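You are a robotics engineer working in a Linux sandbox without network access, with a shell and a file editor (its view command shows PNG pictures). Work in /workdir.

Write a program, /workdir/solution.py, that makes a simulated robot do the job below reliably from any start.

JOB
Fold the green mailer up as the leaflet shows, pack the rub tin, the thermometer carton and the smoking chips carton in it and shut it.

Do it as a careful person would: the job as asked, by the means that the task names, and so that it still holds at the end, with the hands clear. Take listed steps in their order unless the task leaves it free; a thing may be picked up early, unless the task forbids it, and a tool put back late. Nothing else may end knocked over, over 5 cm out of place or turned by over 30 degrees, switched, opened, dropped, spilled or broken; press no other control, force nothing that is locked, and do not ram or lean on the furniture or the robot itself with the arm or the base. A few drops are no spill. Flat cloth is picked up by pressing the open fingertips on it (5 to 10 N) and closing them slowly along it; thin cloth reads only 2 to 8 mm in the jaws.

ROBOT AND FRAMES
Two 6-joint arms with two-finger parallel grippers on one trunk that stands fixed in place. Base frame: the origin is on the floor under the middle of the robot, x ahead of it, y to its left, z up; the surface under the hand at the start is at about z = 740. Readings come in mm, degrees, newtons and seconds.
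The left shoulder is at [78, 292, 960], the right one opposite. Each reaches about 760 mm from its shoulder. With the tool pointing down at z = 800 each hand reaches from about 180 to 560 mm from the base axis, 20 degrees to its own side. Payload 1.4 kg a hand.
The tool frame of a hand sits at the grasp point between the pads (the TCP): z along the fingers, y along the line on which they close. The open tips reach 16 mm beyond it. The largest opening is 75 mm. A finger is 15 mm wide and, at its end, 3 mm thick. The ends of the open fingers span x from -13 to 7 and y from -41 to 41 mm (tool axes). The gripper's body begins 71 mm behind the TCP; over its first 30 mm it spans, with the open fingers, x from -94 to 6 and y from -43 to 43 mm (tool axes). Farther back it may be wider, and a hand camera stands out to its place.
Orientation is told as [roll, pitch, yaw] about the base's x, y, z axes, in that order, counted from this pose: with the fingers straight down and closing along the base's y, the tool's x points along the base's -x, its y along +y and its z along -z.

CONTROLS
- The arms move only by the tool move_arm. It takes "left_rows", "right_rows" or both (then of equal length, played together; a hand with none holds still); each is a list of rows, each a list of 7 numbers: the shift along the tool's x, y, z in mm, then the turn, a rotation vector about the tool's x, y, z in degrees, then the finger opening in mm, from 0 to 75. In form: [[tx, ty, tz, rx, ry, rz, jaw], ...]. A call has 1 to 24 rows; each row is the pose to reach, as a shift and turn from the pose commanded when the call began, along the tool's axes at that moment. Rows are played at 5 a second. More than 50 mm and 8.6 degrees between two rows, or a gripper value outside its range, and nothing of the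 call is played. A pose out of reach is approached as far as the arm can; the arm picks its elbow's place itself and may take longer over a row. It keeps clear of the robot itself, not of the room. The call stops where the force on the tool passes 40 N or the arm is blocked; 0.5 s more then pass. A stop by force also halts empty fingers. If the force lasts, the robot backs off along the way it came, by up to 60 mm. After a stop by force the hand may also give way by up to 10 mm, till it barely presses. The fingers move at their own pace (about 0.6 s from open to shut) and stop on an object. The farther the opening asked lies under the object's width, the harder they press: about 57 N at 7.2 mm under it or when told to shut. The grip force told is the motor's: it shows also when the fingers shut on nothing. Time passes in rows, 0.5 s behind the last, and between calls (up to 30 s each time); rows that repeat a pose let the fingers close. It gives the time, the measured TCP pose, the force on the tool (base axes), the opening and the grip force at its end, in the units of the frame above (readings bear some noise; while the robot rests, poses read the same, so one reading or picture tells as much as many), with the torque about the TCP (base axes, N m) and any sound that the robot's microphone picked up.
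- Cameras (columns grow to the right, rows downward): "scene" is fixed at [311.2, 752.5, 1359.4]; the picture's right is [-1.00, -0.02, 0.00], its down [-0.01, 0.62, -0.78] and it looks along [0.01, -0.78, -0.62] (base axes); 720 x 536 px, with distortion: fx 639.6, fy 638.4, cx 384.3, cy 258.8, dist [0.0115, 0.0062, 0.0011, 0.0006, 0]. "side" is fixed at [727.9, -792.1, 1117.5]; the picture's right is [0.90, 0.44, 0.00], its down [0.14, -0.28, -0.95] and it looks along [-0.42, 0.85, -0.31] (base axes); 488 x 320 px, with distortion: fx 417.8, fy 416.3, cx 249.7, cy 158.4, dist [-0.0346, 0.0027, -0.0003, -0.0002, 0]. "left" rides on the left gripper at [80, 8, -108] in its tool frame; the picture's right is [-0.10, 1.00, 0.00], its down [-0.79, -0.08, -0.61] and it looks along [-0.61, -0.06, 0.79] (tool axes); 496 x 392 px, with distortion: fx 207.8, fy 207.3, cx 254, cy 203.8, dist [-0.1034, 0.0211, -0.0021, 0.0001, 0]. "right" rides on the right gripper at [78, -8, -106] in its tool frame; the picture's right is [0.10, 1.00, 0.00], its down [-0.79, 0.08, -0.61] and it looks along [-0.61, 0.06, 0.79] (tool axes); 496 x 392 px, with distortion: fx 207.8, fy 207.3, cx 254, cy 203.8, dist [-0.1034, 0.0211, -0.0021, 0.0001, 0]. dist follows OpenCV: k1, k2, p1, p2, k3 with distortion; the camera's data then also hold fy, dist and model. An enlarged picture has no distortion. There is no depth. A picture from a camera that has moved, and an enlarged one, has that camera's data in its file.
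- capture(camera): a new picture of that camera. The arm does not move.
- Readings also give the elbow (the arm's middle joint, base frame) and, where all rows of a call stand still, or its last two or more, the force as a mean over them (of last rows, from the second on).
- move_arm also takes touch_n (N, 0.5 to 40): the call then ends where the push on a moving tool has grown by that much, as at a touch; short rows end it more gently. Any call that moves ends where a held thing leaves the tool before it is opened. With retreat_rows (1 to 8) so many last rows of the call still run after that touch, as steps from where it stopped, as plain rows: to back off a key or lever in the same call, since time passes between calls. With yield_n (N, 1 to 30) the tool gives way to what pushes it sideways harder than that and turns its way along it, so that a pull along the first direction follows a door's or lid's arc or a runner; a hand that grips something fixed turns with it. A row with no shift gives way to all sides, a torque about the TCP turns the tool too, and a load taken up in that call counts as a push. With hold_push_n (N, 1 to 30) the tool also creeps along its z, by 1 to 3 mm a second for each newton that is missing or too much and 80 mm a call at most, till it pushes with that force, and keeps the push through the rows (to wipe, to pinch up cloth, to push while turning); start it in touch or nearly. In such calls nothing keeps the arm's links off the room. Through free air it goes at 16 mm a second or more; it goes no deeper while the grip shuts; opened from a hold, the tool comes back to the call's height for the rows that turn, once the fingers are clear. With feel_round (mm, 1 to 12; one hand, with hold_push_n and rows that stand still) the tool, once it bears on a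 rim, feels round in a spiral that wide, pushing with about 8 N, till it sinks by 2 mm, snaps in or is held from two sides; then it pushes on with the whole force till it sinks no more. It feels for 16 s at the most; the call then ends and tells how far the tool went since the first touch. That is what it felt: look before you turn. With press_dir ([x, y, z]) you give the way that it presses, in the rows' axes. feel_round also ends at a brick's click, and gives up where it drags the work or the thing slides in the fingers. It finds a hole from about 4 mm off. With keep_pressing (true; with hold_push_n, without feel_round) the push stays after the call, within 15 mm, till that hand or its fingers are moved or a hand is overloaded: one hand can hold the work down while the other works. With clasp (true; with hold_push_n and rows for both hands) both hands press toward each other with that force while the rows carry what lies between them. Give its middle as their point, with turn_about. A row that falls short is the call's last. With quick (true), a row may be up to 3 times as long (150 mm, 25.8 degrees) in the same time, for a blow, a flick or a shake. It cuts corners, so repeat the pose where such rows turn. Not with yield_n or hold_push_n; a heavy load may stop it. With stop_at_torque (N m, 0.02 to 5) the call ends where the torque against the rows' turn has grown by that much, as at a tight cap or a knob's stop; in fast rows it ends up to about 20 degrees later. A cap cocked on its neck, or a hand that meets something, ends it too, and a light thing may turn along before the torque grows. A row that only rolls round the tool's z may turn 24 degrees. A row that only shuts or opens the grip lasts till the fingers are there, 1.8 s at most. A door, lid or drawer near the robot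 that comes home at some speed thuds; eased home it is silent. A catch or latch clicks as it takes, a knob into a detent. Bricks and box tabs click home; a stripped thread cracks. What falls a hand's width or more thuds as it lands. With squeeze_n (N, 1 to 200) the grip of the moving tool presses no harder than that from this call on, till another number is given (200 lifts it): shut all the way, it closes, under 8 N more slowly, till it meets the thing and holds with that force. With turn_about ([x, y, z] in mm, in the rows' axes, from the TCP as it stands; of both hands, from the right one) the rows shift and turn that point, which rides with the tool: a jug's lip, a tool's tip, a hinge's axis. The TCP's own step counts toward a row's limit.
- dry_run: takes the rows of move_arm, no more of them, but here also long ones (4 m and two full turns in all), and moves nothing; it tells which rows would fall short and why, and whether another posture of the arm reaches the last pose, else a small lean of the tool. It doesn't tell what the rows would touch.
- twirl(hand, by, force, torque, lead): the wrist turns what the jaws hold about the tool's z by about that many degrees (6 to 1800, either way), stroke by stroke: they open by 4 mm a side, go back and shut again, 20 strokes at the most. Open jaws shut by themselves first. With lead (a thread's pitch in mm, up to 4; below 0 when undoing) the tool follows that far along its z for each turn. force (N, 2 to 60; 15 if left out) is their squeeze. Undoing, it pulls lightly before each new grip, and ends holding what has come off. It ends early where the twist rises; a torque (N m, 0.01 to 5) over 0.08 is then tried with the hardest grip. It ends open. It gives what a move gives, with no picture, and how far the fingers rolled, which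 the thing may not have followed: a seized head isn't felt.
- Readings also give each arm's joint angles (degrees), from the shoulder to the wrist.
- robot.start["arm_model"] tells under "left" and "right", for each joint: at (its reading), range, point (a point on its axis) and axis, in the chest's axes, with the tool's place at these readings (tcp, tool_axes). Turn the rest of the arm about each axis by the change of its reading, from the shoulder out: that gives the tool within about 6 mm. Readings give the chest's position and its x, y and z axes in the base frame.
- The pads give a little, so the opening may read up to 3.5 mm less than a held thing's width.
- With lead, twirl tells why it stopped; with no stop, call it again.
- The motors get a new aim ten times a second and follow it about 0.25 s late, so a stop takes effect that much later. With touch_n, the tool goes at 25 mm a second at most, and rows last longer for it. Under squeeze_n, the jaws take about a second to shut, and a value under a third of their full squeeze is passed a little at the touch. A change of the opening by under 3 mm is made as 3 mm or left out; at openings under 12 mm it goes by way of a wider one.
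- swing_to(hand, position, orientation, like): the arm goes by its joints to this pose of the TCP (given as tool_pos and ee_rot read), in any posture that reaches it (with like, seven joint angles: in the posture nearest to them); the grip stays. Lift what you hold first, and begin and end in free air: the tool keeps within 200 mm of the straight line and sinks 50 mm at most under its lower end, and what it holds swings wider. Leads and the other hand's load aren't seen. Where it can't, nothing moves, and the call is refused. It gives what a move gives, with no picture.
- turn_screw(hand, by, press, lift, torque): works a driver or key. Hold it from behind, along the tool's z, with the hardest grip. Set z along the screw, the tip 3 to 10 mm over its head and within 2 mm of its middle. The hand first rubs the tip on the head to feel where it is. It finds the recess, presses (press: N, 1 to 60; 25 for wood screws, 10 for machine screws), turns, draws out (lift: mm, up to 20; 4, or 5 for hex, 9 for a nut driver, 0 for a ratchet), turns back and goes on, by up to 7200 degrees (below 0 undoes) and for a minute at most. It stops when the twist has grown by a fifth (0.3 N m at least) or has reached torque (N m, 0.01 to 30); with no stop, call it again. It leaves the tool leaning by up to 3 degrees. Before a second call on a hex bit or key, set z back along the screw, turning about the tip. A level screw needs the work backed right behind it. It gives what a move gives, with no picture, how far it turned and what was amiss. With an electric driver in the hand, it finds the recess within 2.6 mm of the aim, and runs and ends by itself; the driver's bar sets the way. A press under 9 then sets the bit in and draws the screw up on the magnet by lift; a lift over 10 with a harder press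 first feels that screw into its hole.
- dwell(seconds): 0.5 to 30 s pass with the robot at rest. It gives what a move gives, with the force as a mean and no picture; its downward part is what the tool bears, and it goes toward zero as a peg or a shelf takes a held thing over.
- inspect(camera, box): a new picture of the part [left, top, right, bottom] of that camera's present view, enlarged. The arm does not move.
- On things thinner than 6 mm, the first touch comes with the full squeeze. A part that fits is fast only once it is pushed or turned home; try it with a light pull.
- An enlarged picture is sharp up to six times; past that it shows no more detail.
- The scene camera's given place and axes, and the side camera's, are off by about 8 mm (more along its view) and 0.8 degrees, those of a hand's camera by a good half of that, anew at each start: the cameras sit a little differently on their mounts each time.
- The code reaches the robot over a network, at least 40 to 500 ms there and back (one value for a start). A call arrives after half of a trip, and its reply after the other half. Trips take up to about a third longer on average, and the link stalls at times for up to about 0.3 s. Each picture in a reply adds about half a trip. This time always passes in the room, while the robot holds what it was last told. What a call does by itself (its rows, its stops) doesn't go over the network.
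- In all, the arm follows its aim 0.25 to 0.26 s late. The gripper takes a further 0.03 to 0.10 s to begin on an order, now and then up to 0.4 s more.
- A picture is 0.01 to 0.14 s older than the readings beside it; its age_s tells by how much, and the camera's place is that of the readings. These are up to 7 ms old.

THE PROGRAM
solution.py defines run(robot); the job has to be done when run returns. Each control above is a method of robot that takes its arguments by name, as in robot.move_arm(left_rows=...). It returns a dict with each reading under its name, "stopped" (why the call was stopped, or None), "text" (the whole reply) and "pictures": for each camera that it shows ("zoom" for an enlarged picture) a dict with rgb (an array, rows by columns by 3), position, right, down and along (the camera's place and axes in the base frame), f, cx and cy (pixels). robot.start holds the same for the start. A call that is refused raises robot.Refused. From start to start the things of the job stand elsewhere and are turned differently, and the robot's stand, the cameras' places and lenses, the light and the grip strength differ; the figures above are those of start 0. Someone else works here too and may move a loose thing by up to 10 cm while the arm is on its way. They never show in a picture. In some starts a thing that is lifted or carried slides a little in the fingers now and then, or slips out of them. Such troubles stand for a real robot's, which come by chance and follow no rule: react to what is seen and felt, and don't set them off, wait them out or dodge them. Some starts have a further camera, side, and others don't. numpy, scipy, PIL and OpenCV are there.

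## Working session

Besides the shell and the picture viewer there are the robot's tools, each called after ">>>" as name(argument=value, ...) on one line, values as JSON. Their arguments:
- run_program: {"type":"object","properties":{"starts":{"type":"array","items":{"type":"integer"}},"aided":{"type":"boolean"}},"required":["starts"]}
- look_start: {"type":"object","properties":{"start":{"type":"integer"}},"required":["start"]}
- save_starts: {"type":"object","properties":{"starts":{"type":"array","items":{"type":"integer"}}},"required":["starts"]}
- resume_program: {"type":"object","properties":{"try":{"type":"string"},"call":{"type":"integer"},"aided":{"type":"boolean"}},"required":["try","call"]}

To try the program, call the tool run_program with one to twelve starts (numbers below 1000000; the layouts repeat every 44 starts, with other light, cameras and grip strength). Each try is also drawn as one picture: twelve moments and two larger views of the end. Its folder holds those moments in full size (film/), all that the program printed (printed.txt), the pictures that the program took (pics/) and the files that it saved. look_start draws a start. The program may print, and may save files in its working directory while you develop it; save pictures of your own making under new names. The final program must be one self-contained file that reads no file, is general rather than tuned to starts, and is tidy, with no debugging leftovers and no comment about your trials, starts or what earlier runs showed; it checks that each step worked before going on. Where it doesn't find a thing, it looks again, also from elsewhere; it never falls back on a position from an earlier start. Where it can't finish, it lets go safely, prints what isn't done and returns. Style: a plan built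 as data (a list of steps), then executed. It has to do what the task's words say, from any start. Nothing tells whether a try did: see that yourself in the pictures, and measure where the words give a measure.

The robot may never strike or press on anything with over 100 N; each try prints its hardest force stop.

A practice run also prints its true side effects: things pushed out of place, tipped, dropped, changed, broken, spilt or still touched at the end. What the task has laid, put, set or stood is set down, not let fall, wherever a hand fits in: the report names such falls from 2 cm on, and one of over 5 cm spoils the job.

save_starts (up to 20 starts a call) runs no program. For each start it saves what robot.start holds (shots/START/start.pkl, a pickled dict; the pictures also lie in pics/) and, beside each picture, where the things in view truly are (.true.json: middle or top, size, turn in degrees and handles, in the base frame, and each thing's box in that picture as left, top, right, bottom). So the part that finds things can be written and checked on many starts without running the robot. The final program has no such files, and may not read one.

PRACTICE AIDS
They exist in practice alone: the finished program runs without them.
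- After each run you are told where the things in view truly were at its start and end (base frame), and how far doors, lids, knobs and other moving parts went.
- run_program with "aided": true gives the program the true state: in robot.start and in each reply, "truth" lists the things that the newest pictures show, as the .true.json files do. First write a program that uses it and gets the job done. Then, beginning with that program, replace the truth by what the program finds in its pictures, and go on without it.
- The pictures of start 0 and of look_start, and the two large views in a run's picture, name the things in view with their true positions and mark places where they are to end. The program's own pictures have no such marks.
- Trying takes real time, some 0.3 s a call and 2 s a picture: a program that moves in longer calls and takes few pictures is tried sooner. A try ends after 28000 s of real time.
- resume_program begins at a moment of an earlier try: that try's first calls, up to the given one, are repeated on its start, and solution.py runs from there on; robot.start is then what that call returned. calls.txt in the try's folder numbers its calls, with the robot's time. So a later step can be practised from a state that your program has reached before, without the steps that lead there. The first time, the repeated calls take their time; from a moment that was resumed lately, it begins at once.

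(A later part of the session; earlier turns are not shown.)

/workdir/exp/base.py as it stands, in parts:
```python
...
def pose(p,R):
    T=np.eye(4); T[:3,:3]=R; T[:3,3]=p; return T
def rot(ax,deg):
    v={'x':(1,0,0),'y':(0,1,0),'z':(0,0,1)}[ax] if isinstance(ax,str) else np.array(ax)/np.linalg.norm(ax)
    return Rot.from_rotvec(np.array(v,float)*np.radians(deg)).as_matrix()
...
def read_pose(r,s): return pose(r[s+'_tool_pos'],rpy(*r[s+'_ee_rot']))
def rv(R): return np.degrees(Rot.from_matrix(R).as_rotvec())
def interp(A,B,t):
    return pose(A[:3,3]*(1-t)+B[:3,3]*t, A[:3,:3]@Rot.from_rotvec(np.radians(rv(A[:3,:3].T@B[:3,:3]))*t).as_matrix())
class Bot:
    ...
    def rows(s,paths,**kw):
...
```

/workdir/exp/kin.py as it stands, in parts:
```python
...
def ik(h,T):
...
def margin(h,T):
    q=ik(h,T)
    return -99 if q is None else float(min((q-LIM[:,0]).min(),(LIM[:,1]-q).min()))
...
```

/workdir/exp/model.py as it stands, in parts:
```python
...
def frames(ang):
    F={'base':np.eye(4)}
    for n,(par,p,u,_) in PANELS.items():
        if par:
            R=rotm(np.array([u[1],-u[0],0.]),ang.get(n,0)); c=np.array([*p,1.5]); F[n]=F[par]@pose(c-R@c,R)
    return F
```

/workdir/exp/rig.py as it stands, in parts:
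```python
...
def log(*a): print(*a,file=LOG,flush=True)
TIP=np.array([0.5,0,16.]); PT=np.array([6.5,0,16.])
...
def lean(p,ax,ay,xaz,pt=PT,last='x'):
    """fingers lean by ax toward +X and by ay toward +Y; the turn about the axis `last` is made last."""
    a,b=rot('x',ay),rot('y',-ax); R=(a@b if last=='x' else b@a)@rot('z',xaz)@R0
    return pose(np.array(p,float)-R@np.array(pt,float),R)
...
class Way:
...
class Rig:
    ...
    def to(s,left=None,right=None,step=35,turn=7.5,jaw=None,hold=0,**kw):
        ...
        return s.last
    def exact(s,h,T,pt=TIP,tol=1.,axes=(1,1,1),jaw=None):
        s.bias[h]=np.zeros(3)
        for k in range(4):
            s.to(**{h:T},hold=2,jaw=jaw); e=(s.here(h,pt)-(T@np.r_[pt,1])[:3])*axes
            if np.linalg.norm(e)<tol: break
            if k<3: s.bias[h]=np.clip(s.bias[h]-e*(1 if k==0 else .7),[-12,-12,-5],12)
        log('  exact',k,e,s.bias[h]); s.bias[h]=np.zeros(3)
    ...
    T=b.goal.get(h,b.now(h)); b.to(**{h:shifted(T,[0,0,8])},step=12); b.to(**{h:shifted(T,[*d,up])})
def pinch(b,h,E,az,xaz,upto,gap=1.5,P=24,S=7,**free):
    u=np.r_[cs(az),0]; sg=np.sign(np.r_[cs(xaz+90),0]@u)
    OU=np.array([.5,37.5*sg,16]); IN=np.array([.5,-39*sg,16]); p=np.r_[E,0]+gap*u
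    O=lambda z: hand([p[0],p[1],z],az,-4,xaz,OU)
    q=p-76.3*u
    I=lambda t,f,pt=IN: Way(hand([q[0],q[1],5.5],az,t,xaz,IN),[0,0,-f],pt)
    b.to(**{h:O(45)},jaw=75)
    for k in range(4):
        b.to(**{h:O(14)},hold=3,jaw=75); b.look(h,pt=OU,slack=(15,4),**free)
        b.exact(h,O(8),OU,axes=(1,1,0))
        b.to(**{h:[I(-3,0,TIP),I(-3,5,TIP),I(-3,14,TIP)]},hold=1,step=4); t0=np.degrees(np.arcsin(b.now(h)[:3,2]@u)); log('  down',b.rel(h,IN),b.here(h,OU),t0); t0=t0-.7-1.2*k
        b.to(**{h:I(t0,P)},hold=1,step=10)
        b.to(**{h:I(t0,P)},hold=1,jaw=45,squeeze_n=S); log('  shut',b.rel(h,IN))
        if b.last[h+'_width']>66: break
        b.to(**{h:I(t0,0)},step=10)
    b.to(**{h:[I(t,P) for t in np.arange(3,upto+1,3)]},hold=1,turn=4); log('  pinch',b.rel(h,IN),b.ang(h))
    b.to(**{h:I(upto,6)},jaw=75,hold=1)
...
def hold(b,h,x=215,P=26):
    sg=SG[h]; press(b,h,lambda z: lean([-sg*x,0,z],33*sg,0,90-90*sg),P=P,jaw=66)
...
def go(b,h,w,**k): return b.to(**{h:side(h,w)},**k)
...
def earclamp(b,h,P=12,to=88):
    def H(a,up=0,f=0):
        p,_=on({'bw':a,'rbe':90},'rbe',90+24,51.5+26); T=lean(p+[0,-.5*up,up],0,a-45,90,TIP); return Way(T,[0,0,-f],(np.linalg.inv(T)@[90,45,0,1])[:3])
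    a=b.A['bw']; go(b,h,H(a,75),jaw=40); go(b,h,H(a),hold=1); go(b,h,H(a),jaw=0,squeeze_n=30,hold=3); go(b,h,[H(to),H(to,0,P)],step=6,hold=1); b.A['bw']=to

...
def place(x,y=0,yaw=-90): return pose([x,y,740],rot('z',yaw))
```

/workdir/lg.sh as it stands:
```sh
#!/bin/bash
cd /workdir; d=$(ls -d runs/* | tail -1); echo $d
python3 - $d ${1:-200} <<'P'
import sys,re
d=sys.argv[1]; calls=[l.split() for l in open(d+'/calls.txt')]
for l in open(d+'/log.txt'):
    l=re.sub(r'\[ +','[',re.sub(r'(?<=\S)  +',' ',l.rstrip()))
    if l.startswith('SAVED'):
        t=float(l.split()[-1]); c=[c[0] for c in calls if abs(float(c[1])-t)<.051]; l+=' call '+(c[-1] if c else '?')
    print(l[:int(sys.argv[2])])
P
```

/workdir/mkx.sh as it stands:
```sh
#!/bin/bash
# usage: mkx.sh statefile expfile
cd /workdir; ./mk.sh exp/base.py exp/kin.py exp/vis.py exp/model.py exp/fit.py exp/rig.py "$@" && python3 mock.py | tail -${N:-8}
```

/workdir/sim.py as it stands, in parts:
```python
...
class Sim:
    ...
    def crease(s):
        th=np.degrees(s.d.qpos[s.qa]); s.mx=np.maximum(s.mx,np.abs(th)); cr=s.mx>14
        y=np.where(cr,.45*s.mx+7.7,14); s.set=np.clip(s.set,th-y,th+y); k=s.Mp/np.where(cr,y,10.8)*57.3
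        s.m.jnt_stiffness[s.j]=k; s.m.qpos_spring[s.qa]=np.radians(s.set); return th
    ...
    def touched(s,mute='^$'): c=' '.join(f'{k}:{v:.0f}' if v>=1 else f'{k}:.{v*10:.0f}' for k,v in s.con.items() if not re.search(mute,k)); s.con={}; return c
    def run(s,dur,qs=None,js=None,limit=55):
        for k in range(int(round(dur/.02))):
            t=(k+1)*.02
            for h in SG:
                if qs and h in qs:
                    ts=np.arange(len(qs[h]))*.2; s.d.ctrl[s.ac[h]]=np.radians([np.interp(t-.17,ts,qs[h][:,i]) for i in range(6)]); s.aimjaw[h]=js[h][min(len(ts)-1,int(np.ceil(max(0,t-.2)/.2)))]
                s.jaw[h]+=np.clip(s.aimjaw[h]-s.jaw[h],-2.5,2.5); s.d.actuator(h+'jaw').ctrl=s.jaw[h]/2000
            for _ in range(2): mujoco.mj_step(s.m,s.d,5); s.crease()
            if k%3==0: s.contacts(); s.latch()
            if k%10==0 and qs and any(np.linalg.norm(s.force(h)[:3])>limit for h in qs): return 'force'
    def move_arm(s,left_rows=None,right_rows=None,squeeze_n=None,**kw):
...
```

```bash
cd /workdir && python3 - <<'E'
s=open('exp/rig.py').read()
s=s.replace("upto,gap=1.5,P=24","upto,gap=3.,P=24")
s=s.replace("b.to(**{h:[I(-3,0,TIP),I(-3,5,TIP),I(-3,14,TIP)]},hold=1,step=4);","b.to(**{h:[I(-3.5,0,TIP),I(-3.5,4,TIP)]},hold=1,step=4); b.to(**{h:I(-3,12,TIP)},hold=1,step=6);")
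s=s.replace("t0=t0-.7-1.2*k","t0=t0-.5-.7*k")
open('exp/rig.py','w').write(s)
E
sed -i 's/def run(s,dur,qs=None,js=None,limit=55)/def run(s,dur,qs=None,js=None,limit=55,calm=True)/; s/if k%10==0 and qs and any(np.linalg.norm(s.force(h)\[:3\])>limit for h in qs): return/if k%10==0 and qs and any(np.linalg.norm(s.force(h)[:3])>limit for h in qs) and max(s.con.values(),default=0)>40: return/' sim.py
python3 loc.py runs/008_start16/a.state exp/e22.py | cut -c1-190 | grep -v bear | sed -n '1,8p;26,60p'
```

```text
  down r 108,-49,3 e 0,-2,-2 F 1,0,12 w75 [108.3 -125. -0. ] -2.340437002624933 {Rtip+|table:12}
  shut r 109,-53,-1 e 1,-6,-6 F 1,2,24 w74 {Rtip+|table:15 Rtip-|row:18}
  pinch r 106,-43,-3 e -2,4,-9 F 1,-2,23 w69 fw=40 x=391 y=4 yaw=-93 {Rtip+|table:5 Rtip-|row:33 Rtip+|rfe:14}
fw=15 {Rtip+|rfe:14 Rtip-|row:21}
SAVED g 24 
  down r 108,45,2 e 0,-1,-4 F -1,1,12 w75 [107.9 121.6 -2.5] -3.2466594528261625 {Rtip-|table:12}
  shut r 107,48,-2 e -1,1,-8 F 2,-6,23 w70 {Rtip-|table:22 Rtip+|row:17 Rtip-|rbe:3}
  pinch r 111,39,-7 e 3,-7,-13 F -1,3,22 w67 bw=51 l=-2 rbe=2 x=393 {Rtip-|table:13 Rtip-|rbe:15 Rtip+|row:25}
clamp r 56,-58,42 e 6,-5,-6 F 0,-1,18 w3
ear 110 l -85,19,20 e -3,3,-3 F -3,1,0 w-0 bw=92 lbe=108 {Ltip-|lbe:3 rbe|row:.4}
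ear 168 l -63,49,23 e -11,12,1 F -4,-1,3 w-0 bw=63 lbe=159 x=397 y=11 {Ltip-|lbe:4}
ear 168 l -67,-39,20 e -9,-1,1 F -6,2,3 w-0 bw=86 lfe=163 lbe=88 {Ltip-|lbe:5 Ltip-|lfe:4 Ltip+|lfe:4 Lroot+|lfe:2 Lmid+|lfe:1}
SAVED earsl 196 lfe=90 y=8 {Ltip+|lfe:4 Lmid+|lfe:.7 Lroot+|lfe:.9 Ltip-|lfe:.3}
earclamp l -95,22,22 e -4,-7,-6 F 0,0,13 w3 lbe=90 y=10 {Ltip-|lbe:14 Lmid-|lbe:12 Ltip+|lbe:14 Lmid+|lbe:12 Lmid-|lfe:11 Lmid+|lfe:9}
tipped lfe=88 low=8 x=400 tilt=8 {Lmid-|lfe:8 Lmid+|lfe:9 Ltip-|lbe:14 Lmid-|lbe:11 Ltip+|lbe:15 Lmid+|lbe:11}
SAVED underr 217 row=6 rwt=3 riw=3 low=0 tilt=0 {Lmid-|lfe:9 Lmid+|lfe:9 Ltip-|lbe:13 Lmid-|lbe:10 Ltip+|lbe:14 Lmid+|lbe:10}
2 r 188,-3,83 e -2,-3,-1 F 2,1,-1 w-0 row=35 rwt=7 riw=6 {Lmid-|lfe:10 Lmid+|lfe:12 Ltip-|lbe:14 Lmid-|lbe:7 Ltip+|lbe:9 Lmid+|lbe:11}
4 r 84,-4,129 e -5,-4,3 F 1,1,1 w40 rbe=90 row=90 yaw=-89 {Lmid-|lfe:10 Lmid+|lfe:10 Ltip-|lbe:13 Lmid-|lbe:7 Ltip+|lbe:10 Lmid+|lbe:10 rbe|row:1}
5 r 52,-5,111 e -2,-5,1 F 2,0,3 w72 rwt=39 riw=10 {Lmid-|lfe:9 Lmid+|lfe:8 rbe|row:2 Ltip-|lbe:13 Lmid-|lbe:7 Ltip+|lbe:9 Lmid+|lbe:11 rfe|row:.6}
6 r 39,-6,77 e -1,-6,-2 F 2,-2,3 w60 bw=88 rwt=78 {rfe|row:.4 Lmid-|lfe:10 Lmid+|lfe:11 rbe|row:.10 Ltip-|lbe:12 Lmid-|lbe:6 Ltip+|lbe:9 Lmid+|lbe:9 Lroot+|llw:.2}

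7 r 49,-6,50 e 5,-6,-3 F 3,-2,4 w49 rwt=91 riw=31 {Lmid-|lfe:11 Lmid+|lfe:12 rbe|row:.5 Ltip-|lbe:12 Lmid-|lbe:5 Ltip+|lbe:9 Lmid+|lbe:9 rfe|rwt:5 rbe|rwt:6 Rtip-|row:2 rfe|row:.3}
8 r 60,-4,35 e 4,-4,0 F 2,-2,6 w36 riw=55 {rfe|row:.3 rfe|rwt:5 Lmid-|lfe:10 Lmid+|lfe:13 rbe|row:.4 rbe|rwt:6 Ltip-|lbe:12 Lmid-|lbe:5 Ltip+|lbe:9 Lmid+|lbe:9 Rtip-|row:2 Rmid-|row:6 rfe|ri
9 r 73,-4,28 e 1,-4,4 F 2,-3,8 w25 riw=75 {rfe|row:.3 rfe|rwt:4 Lmid-|lfe:10 Lmid+|lfe:10 rbe|row:.4 rbe|rwt:5 Ltip-|lbe:12 Lmid-|lbe:5 Ltip+|lbe:9 Lmid+|lbe:9 Rmid-|row:6 Lroot+|llw:.3}

   >> sound: click r {rfe|row:2 rfe|rwt:6 Lmid-|lfe:10 Lmid+|lfe:11 rbe|row:2 rbe|rwt:7 Ltip-|lbe:12 Lmid-|lbe:4 Ltip+|lbe:8 Lmid+|lbe:9 Rmid-|row:10 rfe|riw:3 rbe|riw:4 Lroot+|llw:.2}
10 r 85,-3,26 e -1,-3,7 F 2,-3,9 w15 rwt=90 riw=91 x=398
SAVED rolled 231 
r 90,0,31 e -1,-3,8 F 2,-3,6 w15  {rfe|row:2 rfe|rwt:3 rfe|riw:2 Lmid-|lfe:10 Lmid+|lfe:10 rbe|row:3 rbe|rwt:4 rbe|riw:2 Ltip-|lbe:13 Lmid-|lbe:5 Ltip+|lbe:8 Lmid+|lbe:9 Rmid-|row:9 Lroot+|l
0 8 r 92,-3,28 e 0,-6,5 F 2,-4,14 w15 x=396 {rfe|row:3 rfe|rwt:3 rfe|riw:2 Lmid-|lfe:10 Lmid+|lfe:10 rbe|row:3 rbe|rwt:4 rbe|riw:2 Ltip-|lbe:13 Lmid-|lbe:5 Ltip+|lbe:9 Lmid+|lbe:9 Rmid-|row:
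0 16 r 93,-6,23 e 1,-9,0 F 2,-2,21 w15  {rfe|row:2 rfe|rwt:4 rfe|riw:2 Lmid-|lfe:10 Lmid+|lfe:10 rbe|row:3 rbe|rwt:4 rbe|riw:2 Ltip-|lbe:13 Lmid-|lbe:5 Ltip+|lbe:9 Lmid+|lbe:10 Rmid-|row:11 
6 16 r 97,-7,22 e 5,-11,-2 F -5,-2,20 w15  {rfe|row:3 rfe|rwt:4 rfe|riw:3 Lmid-|lfe:10 Lmid+|lfe:10 rbe|row:4 rbe|rwt:4 rbe|riw:3 Ltip-|lbe:13 Lmid-|lbe:5 Ltip+|lbe:9 Lmid+|lbe:10 Rmid-|row:
6 24 r 99,-11,9 e 7,-14,-14 F -5,2,22 w15  {rfe|row:3 rfe|rwt:4 rfe|riw:5 Lmid-|lfe:10 Lmid+|lfe:10 rbe|row:3 rbe|rwt:4 rbe|riw:4 Ltip-|lbe:13 Lmid-|lbe:6 Ltip+|lbe:9 Lmid+|lbe:9 Rmid-|row:4
0 0 r 90,-6,18 e -1,-9,-5 F 2,-2,-1 w14 x=393 {rfe|row:4 rfe|rwt:4 rfe|riw:5 Lmid-|lfe:11 Lmid+|lfe:12 Lroot+|llw:.4 rbe|row:5 rbe|rwt:4 rbe|riw:4 Ltip-|lbe:15 Lmid-|lbe:7 Ltip+|lbe:11 Lmid+
fw=90 riw=89 |  {rfe|row:3 rfe|rwt:3 rfe|riw:3 Lmid-|lfe:9 Lmid+|lfe:11 rbe|row:4 rbe|rwt:2 rbe|riw:2 Ltip-|lbe:16 Lmid-|lbe:10 Ltip+|lbe:12 Lmid+|lbe:12 Rroot-|row:9 Lroot+|llw:.7}
SAVED sider 254 
real 46 sim 254
```

```bash
cd /workdir && ./mkx.sh runs/008_start16/a.state exp/e22.py
```

```text
mock ok
```

>>> resume_program(try="008_start16", call=12, aided=true)

```text
start 16: the program ran to its end; ended at 310 s after 196 calls; force stops 0; side effects: gift mailer left back ear is still touched; picture: runs/034_start16/film.png
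truly, at the start (base frame, mm): green mailer middle [384.0, 6.0, 741.0], turned -92.0 degrees; rub tin middle [377.0, 312.0, 748.0], turned 58.0 degrees; green mailer inside top [388.0, 6.0, 743.0], turned -92.0 degrees; thermometer carton middle [599.0, -280.0, 748.0], turned 98.0 degrees; smoking chips carton middle [612.0, 310.0, 748.0], turned -140.0 degrees; green mailer left wall top middle [391.0, 174.0, 741.0], turned to -0.0 degrees (shut 90.0, open 0.0); green mailer left outer wall middle [389.0, 135.0, 741.0], turned to -0.0 degrees (shut 90.0, open 0.0); green mailer left inner wall middle [393.0, 212.0, 741.0], turned to -0.0 degrees (shut 90.0, open 0.0); green mailer left front ear middle [303.0, 123.0, 741.0], turned to -0.0 degrees (shut 90.0, open 0.0); green mailer right front ear middle [294.0, -103.0, 741.0], turned to -0.0 degrees (shut 90.0, open 0.0); green mailer left back ear middle [474.0, 116.0, 741.0], turned to 0.0 degrees (shut 90.0, open 0.0); green mailer front wall middle [297.0, 10.0, 741.0], turned to 0.0 degrees (shut 90.0, open 0.0); green mailer right outer wall middle [379.0, -122.0, 741.0], turned to -0.0 degrees (shut 90.0, open 0.0); green mailer right wall top middle [377.0, -161.0, 741.0], turned to -0.0 degrees (shut 90.0, open 0.0); green mailer back wall middle [471.0, 3.0, 741.0], turned to -0.0 degrees (shut 90.0, open 0.0); green mailer right inner wall middle [376.0, -199.0, 741.0], turned to -0.0 degrees (shut 90.0, open 0.0)
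truly, at the end (base frame, mm): green mailer middle [407.0, 7.0, 742.0], turned -86.0 degrees; rub tin middle [377.0, 312.0, 748.0], turned 58.0 degrees; green mailer inside top [411.0, 7.0, 743.0], turned -86.0 degrees; thermometer carton middle [599.0, -280.0, 748.0], turned 98.0 degrees; smoking chips carton middle [612.0, 310.0, 748.0], turned -140.0 degrees; green mailer left back ear middle [430.0, 99.0, 776.0], turned to 87.4 degrees (shut 90.0, open 0.0); green mailer left front ear middle [371.0, 95.0, 776.0], turned to 87.7 degrees (shut 90.0, open 0.0); green mailer left outer wall middle [398.0, 135.0, 742.0], turned to 0.6 degrees (shut 90.0, open 0.0); green mailer left wall top middle [395.0, 174.0, 742.0], turned to -0.0 degrees (shut 90.0, open 0.0); green mailer left lid wing middle [454.0, 118.0, 862.0], turned to -0.0 degrees (shut 90.0, open 0.0); green mailer back wall middle [459.0, 10.0, 777.0], turned to 88.3 degrees (shut 90.0, open 0.0); green mailer front wall middle [355.0, 3.0, 777.0], turned to 88.3 degrees (shut 90.0, open 0.0); green mailer left inner wall middle [392.0, 212.0, 743.0], turned to 0.3 degrees (shut 90.0, open 0.0); green mailer right wall top middle [414.0, -83.0, 813.0], turned to 81.7 degrees (shut 90.0, open 0.0); green mailer right lid wing middle [469.0, -97.0, 862.0], turned to 0.5 degrees (shut 90.0, open 0.0); green mailer lid middle [461.0, 10.0, 862.0], turned to 0.9 degrees (shut 90.0, open 0.0)
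truly, parts that move: green mailer left wall top turns from 90 (shut) to 0 (open) degrees: -0 at the start, -0.3 to 2 on the way, -0 at the end; green mailer left outer wall turns from 90 (shut) to 0 (open) degrees: -0 at the start, -2.8 to 7.5 on the way, 0.6 at the end; green mailer left inner wall turns from 90 (shut) to 0 (open) degrees: -0 at the start, -0 to 1.7 on the way, 0.3 at the end; green mailer left front ear turns from 90 (shut) to 0 (open) degrees: -0 at the start, -38.2 to 165.3 on the way, 87.7 at the end; green mailer right front ear turns from 90 (shut) to 0 (open) degrees: -0 at the start, -38.2 to 165.5 on the way, 89.4 at the end; green mailer left back ear turns from 90 (shut) to 0 (open) degrees: 0 at the start, -28.7 to 164.2 on the way, 87.4 at the end; green mailer front wall turns from 90 (shut) to 0 (open) degrees: 0 at the start, 0 to 150.8 on the way, 88.3 at the end; green mailer right outer wall turns from 90 (shut) to 0 (open) degrees: -0 at the start, -0 to 90.3 on the way, 89.6 at the end
```

```bash
cd /workdir && ./lg.sh 150 | grep -v -e exact -e press -e look -e "bear [69] "
```

```text
runs/034_start16
  down r 108,-48,6 e 0,-1,1 F 0,1,12 w75 [108.5 -124.2 2.7] -2.8454071972314985
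  shut r 110,-52,3 e 2,-5,-2 F 1,2,25 w72
  pinch r 108,-45,4 e 0,2,-1 F 1,-3,24 w69 M[383, 6, 742] y-92 t1 rfe=8 fw=38
M[383, 6, 742] y-92 t0 fw=14
SAVED g t 42.7 call 31
  down r 106,47,5 e -2,1,0 F -2,1,13 w75 [106.5 123.8 1.4] -2.860431668303988
  shut r 107,48,3 e -1,1,-3 F 0,-2,23 w70
  pinch r 108,42,-4 e 0,-5,-9 F 1,1,22 w66 M[385, 6, 743] y-92 t1 rbe=10 low=-3 bw=50
SAVED h t 66.9 call 44
M[384, 6, 742] y-92 t0 bw=12
r 52,199,133 e 4,6,-5 F 0,0,0 w0 [391.6 8.3] M[384, 7, 758] y-92 t7 liw=2 lwt=2 low=4 l=5 bw=38
r 51,52,195 e 3,8,-2 F 1,-2,-1 w0 [391.4 8.3] M[384, 7, 756] y-92 t7 lwt=2 low=4 l=9 lbe=-5 bw=88
r 48,-62,156 e 0,8,1 F -2,4,0 w0 [391.4 8.3] M[384, 6, 742] y-92 t0 l=8 fw=14
r 33,3,71 e -7,4,9 F 2,-4,2 w0 M[384, 6, 742] y-92 t0 l=3 bw=129 fw=14
  bear 12 150 r 39,-19,42 e 2,1,-2 F -1,5,10 w0 M[384, 6, 741] y-92 t0 l=9 bw=146 rbe=-20 fw=14 lbe=-20
  bear 15 155 r 40,-23,36 e 2,0,-2 F 1,3,15 w0 M[384, 6, 741] y-92 t0 l=10 bw=149 rbe=-29 fw=14 lbe=-29
  drag [-0.1 2.2 2.4] of [-0.5 4.5 2.8] l -214,0,6 e 0,-2,1 F 0,-2,6 w66
M[386, 7, 742] y-92 t0 lbe=-14 rbe=-14
SAVED i t 111.1 call 73
r -7,-100,47 e 3,0,-1 F 1,-5,-2 w0 M[395, 6, 750] y-90 t3 fw=37 lbe=-14 bw=86
r -8,-13,54 e -1,2,5 F 0,-3,2 w0 M[399, 6, 742] y-89 t0 fw=121 bw=86 lbe=-14 rbe=-14
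  bear 12 143 r -6,1,41 e 2,1,0 F 1,-6,8 w0 M[399, 6, 742] y-89 t0 fw=140 bw=86 lfe=-6 lbe=-14 rfe=-6 rbe=-14
  bear 15 147 r -7,4,37 e 1,1,1 F 1,-7,13 w0 M[399, 6, 741] y-89 t0 fw=145 bw=86 lfe=-15 lbe=-14 rfe=-15 rbe=-14
  bear 18 151 r -6,5,33 e 1,-1,1 F 2,-7,18 w0 M[399, 6, 741] y-89 t0 fw=148 bw=86 lfe=-24 rfe=-24 lbe=-14 rbe=-14
  bear 21 154 r -6,7,31 e 2,0,1 F 0,-7,22 w0 M[399, 6, 741] y-89 t0 fw=151 bw=86 lfe=-33 rfe=-33 lbe=-14 rbe=-14
SAVED k t 143.7 call 103
clamp l -53,-53,47 e -3,0,-1 F -3,-2,20 w3
ear 110 r 82,15,20 e 0,-1,-4 F 1,1,-1 w0 M[399, 5, 742] y-89 t0 rbe=104 lfe=-18 fw=88 rfe=-18 bw=84 lbe=-14
ear 168 r 57,43,22 e 5,6,0 F 1,0,3 w0 M[399, 5, 742] y-89 t0 rbe=162 lfe=-18 fw=88 bw=69 rfe=-18
ear 168 r 62,-41,19 e 4,-3,0 F 5,2,1 w0 M[399, 5, 742] y-89 t0 rfe=166 lfe=-18 fw=87 rbe=84 bw=66 lbe=-14
SAVED earsr t 197.9 call 135
clamp r 53,-54,46 e 3,-1,-2 F 1,-1,18 w3
ear 110 l -82,15,19 e 0,-2,-4 F -1,2,-1 w0 M[399, 6, 742] y-89 t0 lbe=104 rfe=88 fw=88 lfe=-18 rbe=84 bw=79
ear 168 l -58,42,20 e -6,5,-2 F -1,1,0 w0 M[399, 6, 742] y-89 t0 lbe=164 rfe=88 fw=88 bw=72 rbe=84 lfe=-18
ear 168 l -62,-42,19 e -5,-4,0 F -4,2,2 w0 M[399, 6, 742] y-89 t0 lfe=165 rfe=88 fw=87 lbe=85 rbe=84 bw=72
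SAVED earsl t 246.3 call 160
earclamp l -93,26,26 e -2,-2,-2 F -1,-2,13 w2 M[403, 5, 742] y-88 t0 lbe=89 lfe=88 bw=88 fw=88 rfe=88
tipped M[403, 5, 754] y-88 t7 lbe=88 lfe=88 low=8 bw=87 fw=88
SAVED underr t 269.1 call 171
2 r 187,-2,82 e -2,-2,-1 F 2,4,0 w0 M[404, 6, 742] y-87 t0 lbe=88 riw=8 lfe=87 rwt=9 bw=88 row=32 fw=88
4 r 84,-2,127 e -5,-2,1 F 1,0,0 w40 M[404, 6, 742] y-87 t0 lbe=88 riw=6 lfe=87 rwt=7 row=88 rfe=89 bw=88
5 r 50,-2,113 e -4,-2,3 F 1,0,2 w72 M[404, 7, 742] y-87 t0 lbe=88 riw=14 rwt=35 lfe=87 row=90 rfe=90 rbe=90
6 r 42,-4,76 e 1,-4,-2 F 1,-1,2 w61 M[404, 7, 742] y-87 t0 lbe=88 rwt=80 riw=12 lfe=87 rfe=90 row=90 rbe=90
M[404, 7, 742] y-87 t0 lbe=88 rwt=80 riw=12 lfe=87 rfe=90 row=90 rbe=90
7 r 45,-3,50 e 1,-3,-4 F 4,-3,3 w49 M[404, 7, 742] y-87 t0 lbe=88 riw=25 rwt=98 rfe=89 row=89 lfe=87 rbe=89 fw=88
8 r 57,-3,31 e 1,-3,-3 F 0,0,3 w37 M[404, 7, 742] y-87 t0 lbe=88 riw=51 rfe=89 row=89 rwt=98 lfe=87 rbe=89 fw=88
STOP stopped in row 4 (right hand): the held thing left the tool; the commanded pose is now the measured one
9 r 69,-4,24 e -2,-4,0 F 0,1,0 w25 M[406, 7, 742] y-88 t1 lbe=89 rfe=89 riw=81 row=89 rwt=86 rbe=89 lfe=88 fw=87
M[405, 7, 742] y-88 t1 lbe=89 rfe=89 riw=81 row=89 rwt=86 rbe=89 lfe=88 fw=87
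STOP stopped in row 5 (right hand): the held thing left the tool; the commanded pose is now the measured one
10 r 78,-3,23 e -8,-3,4 F 0,0,-1 w14 M[405, 10, 742] y-88 t0 lbe=89 rfe=90 riw=100 row=90 rwt=80 rbe=90 lfe=88 fw=87
SAVED rolled t 285.4 call 188
   >> heard: click
r 86,1,27 e -6,-2,3 F 2,-2,3 w11 M[405, 10, 742] y-87 t0 lbe=89 rfe=90 row=90 riw=100 rwt=81 rbe=90 lfe=88 bw=88
0 8 r 88,1,24 e -4,-2,1 F 4,-3,10 w12 M[405, 10, 742] y-87 t0 lbe=89 rfe=90 row=90 riw=100 rwt=81 rbe=90 lfe=88 bw=88
0 16 r 88,-5,10 e -4,-9,-14 F 1,1,10 w11 M[404, 10, 741] y-88 t0 lbe=90 rfe=90 row=90 riw=98 lfe=88 rbe=90 rwt=82 bw=88
6 16 r 92,-4,9 e 0,-7,-14 F -4,0,12 w11 M[404, 10, 741] y-88 t0 lbe=89 rfe=90 row=90 riw=98 lfe=88 rbe=90 rwt=82 bw=88
6 24 r 94,-7,7 e 2,-10,-16 F -5,1,19 w11 M[404, 10, 742] y-88 t0 lbe=89 rfe=90 row=90 riw=98 lfe=88 rbe=90 rwt=82 bw=88
0 0 r 89,-3,18 e -3,-7,-5 F 2,-2,0 w10 M[404, 7, 745] y-88 t2 lbe=90 rfe=90 row=90 riw=99 lfe=89 rbe=90 low=2 rwt=82 bw=88
M[407, 7, 742] y-86 t0 lbe=87 lfe=88 bw=88 fw=88 rwt=82 | M[407, 7, 742] y-86 t0 lbe=87 lfe=88 bw=88 fw=88 rwt=82
SAVED sider t 310.1 call 206
```

```bash
cd /workdir
cat exp/kin.py; cat exp/base.py | head -40; cat mock.py | head -50
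```

```text
SG={'left':1,'right':-1}
LIM=np.array([[-148,173],[-88,118],[2,175],[-88,88],[2,178],[-118,118]],float)
def chain(h):
    s=SG[h]
    pts=np.array([[60,300*s,919],[80,300*s,960],[80,300*s,1224],[325,300*s,1284],[325,300*s,1210],[325,300*s,1210]],float)
    axs=np.array([[0,0,-s],[0,1,0],[0,1,0],[0,1,0],[s,0,0],[0,0,s]],float)
    return pts,axs
Q0=np.array([0,0,90,0,90,0.]); Q0[3]=90
def rotm(a,deg):
    t=np.radians(deg); K=np.array([[0,-a[2],a[1]],[a[2],0,-a[0]],[-a[1],a[0],0]])
    return np.eye(3)+np.sin(t)*K+(1-np.cos(t))*K@K
def fk(h,q,frames=False):
    pts,axs=chain(h); T=np.eye(4); F=[]
    for p,a,d in zip(pts,axs,np.array(q)-Q0):
        F.append((T[:3,:3]@p+T[:3,3],T[:3,:3]@a))
        R=rotm(a,d); T=T@pose(p-R@p,R)
    T=T@pose([281,300*SG[h],1043.7],R0)
    return (T,F) if frames else T
def ik(h,T):
    s=SG[h]; R=T[:3,:3]; W=T[:3,3]+R@np.array([-44,0,-166.3])
    v=W[:2]-[60,300*s]; az=np.arctan2(v[1],v[0]); u=np.array([np.cos(az),np.sin(az),0]); n=np.array([-u[1],u[0],0])
    z=R[:,2]; d=np.array([z@u,z[2]]); d/=np.linalg.norm(d)
    J=np.array([np.hypot(*v)-20,W[2]-960])-74*d
    L1,L2=264,np.hypot(245,60); D=np.linalg.norm(J)
    c=(L1*L1+D*D-L2*L2)/(2*L1*D)
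    if abs(c)>1: return None
    a1=np.arctan2(J[1],J[0])+np.arccos(c); E=L1*np.array([np.cos(a1),np.sin(a1)])
    a2=np.arctan2(*(J-E)[::-1])-np.arctan2(60,245)
    q2=90-np.degrees(a1); q3=90-np.degrees(a2)-q2
    q4=np.degrees(a2)-np.degrees(np.arctan2(d[1],d[0])); q4=(q4+180)%360-180
    q5=90+s*np.degrees(np.arcsin(z@n))
    q=np.array([-s*np.degrees(az),q2,q3,q4,q5,0.])
    Rr=fk(h,q)[:3,:3].T@R
    q[5]=-s*np.degrees(np.arctan2(Rr[1,0],Rr[0,0]))
    return q
def margin(h,T):
    q=ik(h,T)
    return -99 if q is None else float(min((q-LIM[:,0]).min(),(LIM[:,1]-q).min()))
def joints(r,h): return np.array(r[h+'_joint angles'])[[0,1,3,4,5,6]]
import numpy as np, pickle, time, cv2
from scipy.spatial.transform import Rotation as Rot
np.set_printoptions(precision=1,suppress=True,linewidth=200)
R0=np.diag([-1.,1,-1])
def pose(p,R):
    T=np.eye(4); T[:3,:3]=R; T[:3,3]=p; return T
def rot(ax,deg):
    v={'x':(1,0,0),'y':(0,1,0),'z':(0,0,1)}[ax] if isinstance(ax,str) else np.array(ax)/np.linalg.norm(ax)
    return Rot.from_rotvec(np.array(v,float)*np.radians(deg)).as_matrix()
def rpy(r,p,y): return rot('z',y)@rot('y',p)@rot('x',r)@R0
def read_pose(r,s): return pose(r[s+'_tool_pos'],rpy(*r[s+'_ee_rot']))
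def rv(R): return np.degrees(Rot.from_matrix(R).as_rotvec())
def interp(A,B,t):
    return pose(A[:3,3]*(1-t)+B[:3,3]*t, A[:3,:3]@Rot.from_rotvec(np.radians(rv(A[:3,:3].T@B[:3,:3]))*t).as_matrix())
class Bot:
    def __init__(s,robot):
        s.r=robot; s.last=robot.start; s.log=[]
        s.cmd={h:read_pose(robot.start,h) for h in ('left','right')}
        s.jaw={h:(0 if robot.start[h+'_width']<1 else min(75,robot.start[h+'_width'])) for h in ('left','right')}
    def meas(s,h): return read_pose(s.last,h)
    def rows(s,paths,**kw):
        n=len(next(iter(paths.values())))
        for i in range(0,n,24):
            a={}
            for h,p in paths.items():
                inv=np.linalg.inv(s.cmd[h])
                a[h+'_rows']=[[*map(float,(inv@T)[:3,3]),*map(float,rv((inv@T)[:3,:3])),float(j)] for T,j in p[i:i+24]]
            s.last=s.r.move_arm(**a,**kw)
            if s.last['stopped']:
                print('STOP',s.last['stopped'])
                for h in paths: s.cmd[h]=s.meas(h); s.jaw[h]=paths[h][i:i+24][-1][1]
                return s.last
            for h,p in paths.items(): s.cmd[h],s.jaw[h]=p[i:i+24][-1]
        return s.last
    def path(s,h,way,step=30,turn=7,jaw=None,n=None):
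        out=[]; A=s.cmd[h]; j=s.jaw[h] if jaw is None else jaw
        for B in way:
            k=n or max(1,int(np.ceil(max(np.linalg.norm(A[:3,3]-B[:3,3])/step,np.linalg.norm(rv(A[:3,:3].T@B[:3,:3]))/turn))))
            out+=[(interp(A,B,(i+1)/k),j) for i in range(k)]; A=B
        return out
# dry check of solution.py with an ideal arm: reports IK/limit/row errors only
import sys,numpy as np,os
os.chdir('/tmp'); open('log.txt','w').close()
exec(open('/workdir/solution.py').read())
class Mock:
    def __init__(s):
        s.T={h:np.array(STATE['cmd'][h]) for h in SG}; s.w=dict(STATE['jaw']); s.t=0; s.start=s.rep(); s.m=99
    def rep(s):
        r={'stopped':None,'text':'','time':s.t,'truth':[]}
        for h in SG:
            e=Rot.from_matrix(s.T[h][:3,:3]@R0.T).as_euler('xyz',degrees=True); q=ik(h,s.T[h])
            r.update({h+'_tool_pos':s.T[h][:3,3],h+'_ee_rot':e,h+'_width':s.w[h],h+'_wrist_force':[0,0,0],h+'_gripper_force':0,h+'_joint angles':np.insert(q,2,0)})
        return r
    def move_arm(s,**k):
        for h in SG:
            A=s.T[h]; q0=ik(h,A)
            for row in k.get(h+'_rows',[]):
                T=A@twist(np.array(row[:6])); q=ik(h,T)
                if margin(h,T)<1: print('BAD',h,T[:3,3],q)
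                elif np.abs(q-q0).max()>25: print('JUMP',h,T[:3,3],q0,q)
                s.T[h]=T; s.w[h]=row[6]; q0=q if q is not None else q0
        return s.rep()
    def capture(s,**k): return s.rep()
    inspect=dwell=capture
def fix(*a,**k): pass
Rig.look=lambda *a,**k: None
run(Mock()); print('mock ok')
```

```bash
cd /workdir && python3 - <<'E'
s=open('exp/rig.py').read()
i=s.index("        for i in range(0,n,24):\n            a={}"); j=s.index("    def exact(")
s=s[:i]+'''        i=0
        while i<n:
            a={}
            for h,p in paths.items():
                inv=np.linalg.inv(s.cmd[h]); a[h+'_rows']=[[*map(float,(inv@T)[:3,3]),*map(float,rv((inv@T)[:3,:3])),float(j)] for T,j in p[i:i+24]]
            s.last=s.r.move_arm(**a,**kw); cut=s.last['stopped'] or [l for l in s.last['text'].split('\\n') if 'out of reach' in l]
            for l in s.last['text'].split('\\n'):
                if any(t in l for t in('click','thud','sound','heard')): log('   >>',l[:150]); s.clicks=getattr(s,'clicks',0)+('click' in l)
            for h,p in paths.items(): s.cmd[h],s.jaw[h]=p[i:i+24][-1]
            if cut:
                log('STOP',cut)
                for h in paths: s.cmd[h]=read_pose(s.last,h)
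                if 'left the tool' not in cut: break
                i+=int(cut.split('row ')[1].split()[0])
                if i>=n: i=n-1
                for h,p in paths.items(): p.insert(i,(interp(s.cmd[h],p[i][0],.5),p[i][1]))
                n+=1
            else: i+=24
        return s.last
'''+s[j:]
s+='''
def wallclamp(b,h,P=14):
    def H(up=0,f=0): return Way(lean([90,-20-.5*up,46+up],0,48,90,TIP),[0,0,-f])
    go(b,h,H(70),jaw=45); go(b,h,H(),hold=1); go(b,h,H(),jaw=0,squeeze_n=15,hold=3); go(b,h,H(0,P),step=6,hold=1); b.at=-20
def TK(A,a,out=0,r=45,slant=0,yaw=0):
    F=frames(dict(A,tf=a))['tf']; R=F[:3,:3]@rot('z',slant)@rot('y',yaw)@np.array([[0,0,-1.],[-1,0,0],[0,1,0]])
    return pose((F@[58+out,222.2+r,1.5,1])[:3]-R@TIP,R)
'''
open('exp/rig.py','w').write(s)
E
cat > /tmp/t.py <<'E'
import os; os.chdir('/tmp')
for f in ('base','kin','vis','model','fit','rig'): exec(open(f'/workdir/exp/{f}.py').read())
A=dict(bw=88,l=0)
print(np.linalg.det(TK(A,0)[:3,:3]))
for bx,by in ((400,0),(400,60),(360,0)):
  for sl in (0,10,20):
    B=place(bx,by); print(bx,by,sl,[ (lambda q: None if q is None else q.round().astype(int).tolist())(ik('right',B@TK(A,a,slant=sl))) for a in (0,60,120,160)],margin('right',B@TK(A,0,100,slant=sl)))
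E
python3 /tmp/t.py
```

```text
1.0000000000000002
400 0 0 [[8, 32, 119, -60, 8, 2], [11, 30, 140, -80, 11, -58], [11, 52, 137, -99, 11, -118], [9, 63, 122, -95, 9, -158]] -59.99999999999997
400 0 10 [[10, 25, 105, 6, 14, -44], [13, 18, 145, -59, 22, -71], [14, 60, 139, -121, 23, -106], [11, 79, 111, -132, 18, -127]] 1.7376876052180705
400 0 20 [[12, 26, 94, 31, 23, -58], [18, 10, 148, -50, 36, -74], [18, 66, 140, -131, 37, -104], [14, 86, 104, -143, 28, -118]] 14.88481713682745
400 60 0 [[17, 34, 115, -59, 17, 2], [20, 31, 136, -77, 20, -58], [21, 53, 133, -96, 21, -118], [18, 64, 118, -92, 18, -158]] 0.8154571611516275
400 60 10 [[18, 27, 107, -13, 20, -27], [24, 22, 141, -63, 33, -67], [24, 59, 135, -112, 33, -110], [20, 76, 111, -119, 26, -138]] 8.73759791985998
400 60 20 [[20, 27, 95, 16, 27, -42], [28, 15, 143, -54, 46, -70], [29, 64, 136, -122, 47, -108], [23, 85, 103, -131, 36, -129]] 18.77266815691692
360 0 0 [[9, 25, 130, -65, 9, 2], [12, 25, 150, -85, 12, -58], [12, 52, 146, -108, 12, -118], [10, 63, 131, -104, 10, -158]] -60.00000000000006
360 0 10 [[11, 17, 117, -1, 15, -41], [15, 13, 154, -64, 24, -70], [16, 62, 147, -130, 25, -107], [13, 78, 121, -139, 19, -129]] 2.9835755356409663
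360 0 20 [[13, 17, 107, 25, 23, -55], [20, 4, 157, -54, 39, -73], [21, 68, 148, -141, 40, -105], [16, 86, 114, -150, 30, -121]] 18.195299328135178
```

```bash
cd /workdir && python3 - <<'E'
s=open('exp/rig.py').read()
i=s.index("def TK(")
s=s[:i]+'''def TK(A,a,out=0,r=40,slant=55,flip=1,x=48):
    F=frames(dict(A,tf=a))['tf']; R=F[:3,:3]@rot('z',slant)@np.array([[0,0,-1.],[-flip,0,0],[0,flip,0]])
    return pose((F@[x,222.2+r,1.5,1])[:3]-R@(TIP+[0,0,out]),R)
'''
open('exp/rig.py','w').write(s)
E
cat > /tmp/t.py <<'E'
import os; os.chdir('/tmp')
for f in ('base','kin','vis','model','fit','rig'): exec(open(f'/workdir/exp/{f}.py').read())
for bx,by in ((400,0),):
 for fl in (1,-1):
  for sl in (20,35,50,65):
    B=place(bx,by); print(bx,fl,sl,[ (lambda q: None if q is None else q[3:].round().astype(int).tolist())(ik('right',B@TK(dict(bw=88,l=l),a,o,slant=sl,flip=fl))) for a,l,o in ((0,0,50),(0,0,0),(45,-5,0),(80,-8,0),(100,-8,0),(120,-8,0))])
E
python3 /tmp/t.py
```

```text
400 1 20 [[48, 21, -70], [27, 24, -55], [-23, 33, -65], [-69, 39, -80], [-99, 40, -90], [-120, 39, -100]]
400 1 35 [[61, 36, -69], [48, 38, -61], [-9, 52, -67], [-64, 62, -80], [-104, 64, -90], [-129, 62, -100]]
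400 1 50 [[74, 52, -66], [63, 53, -61], [2, 72, -65], [-58, 86, -78], [-103, 90, -90], [-133, 86, -102]]
400 1 65 [[94, 67, -62], [78, 67, -59], [13, 91, -60], [-49, 110, -75], [-99, 114, -90], [-132, 110, -105]]
400 -1 20 [[44, 20, 98], [21, 22, 116], [-26, 27, 107], [-63, 30, 97], [-85, 31, 90], [-104, 30, 83]]
400 -1 35 [[56, 35, 99], [41, 36, 109], [-14, 44, 105], [-63, 48, 96], [-93, 49, 90], [-117, 48, 84]]
400 -1 50 [[67, 50, 103], [55, 51, 108], [-4, 62, 106], [-61, 70, 97], [-100, 71, 90], [-128, 70, 83]]
400 -1 65 [[79, 65, 107], [68, 66, 110], [6, 81, 110], [-56, 93, 100], [-104, 96, 90], [-135, 93, 80]]
```

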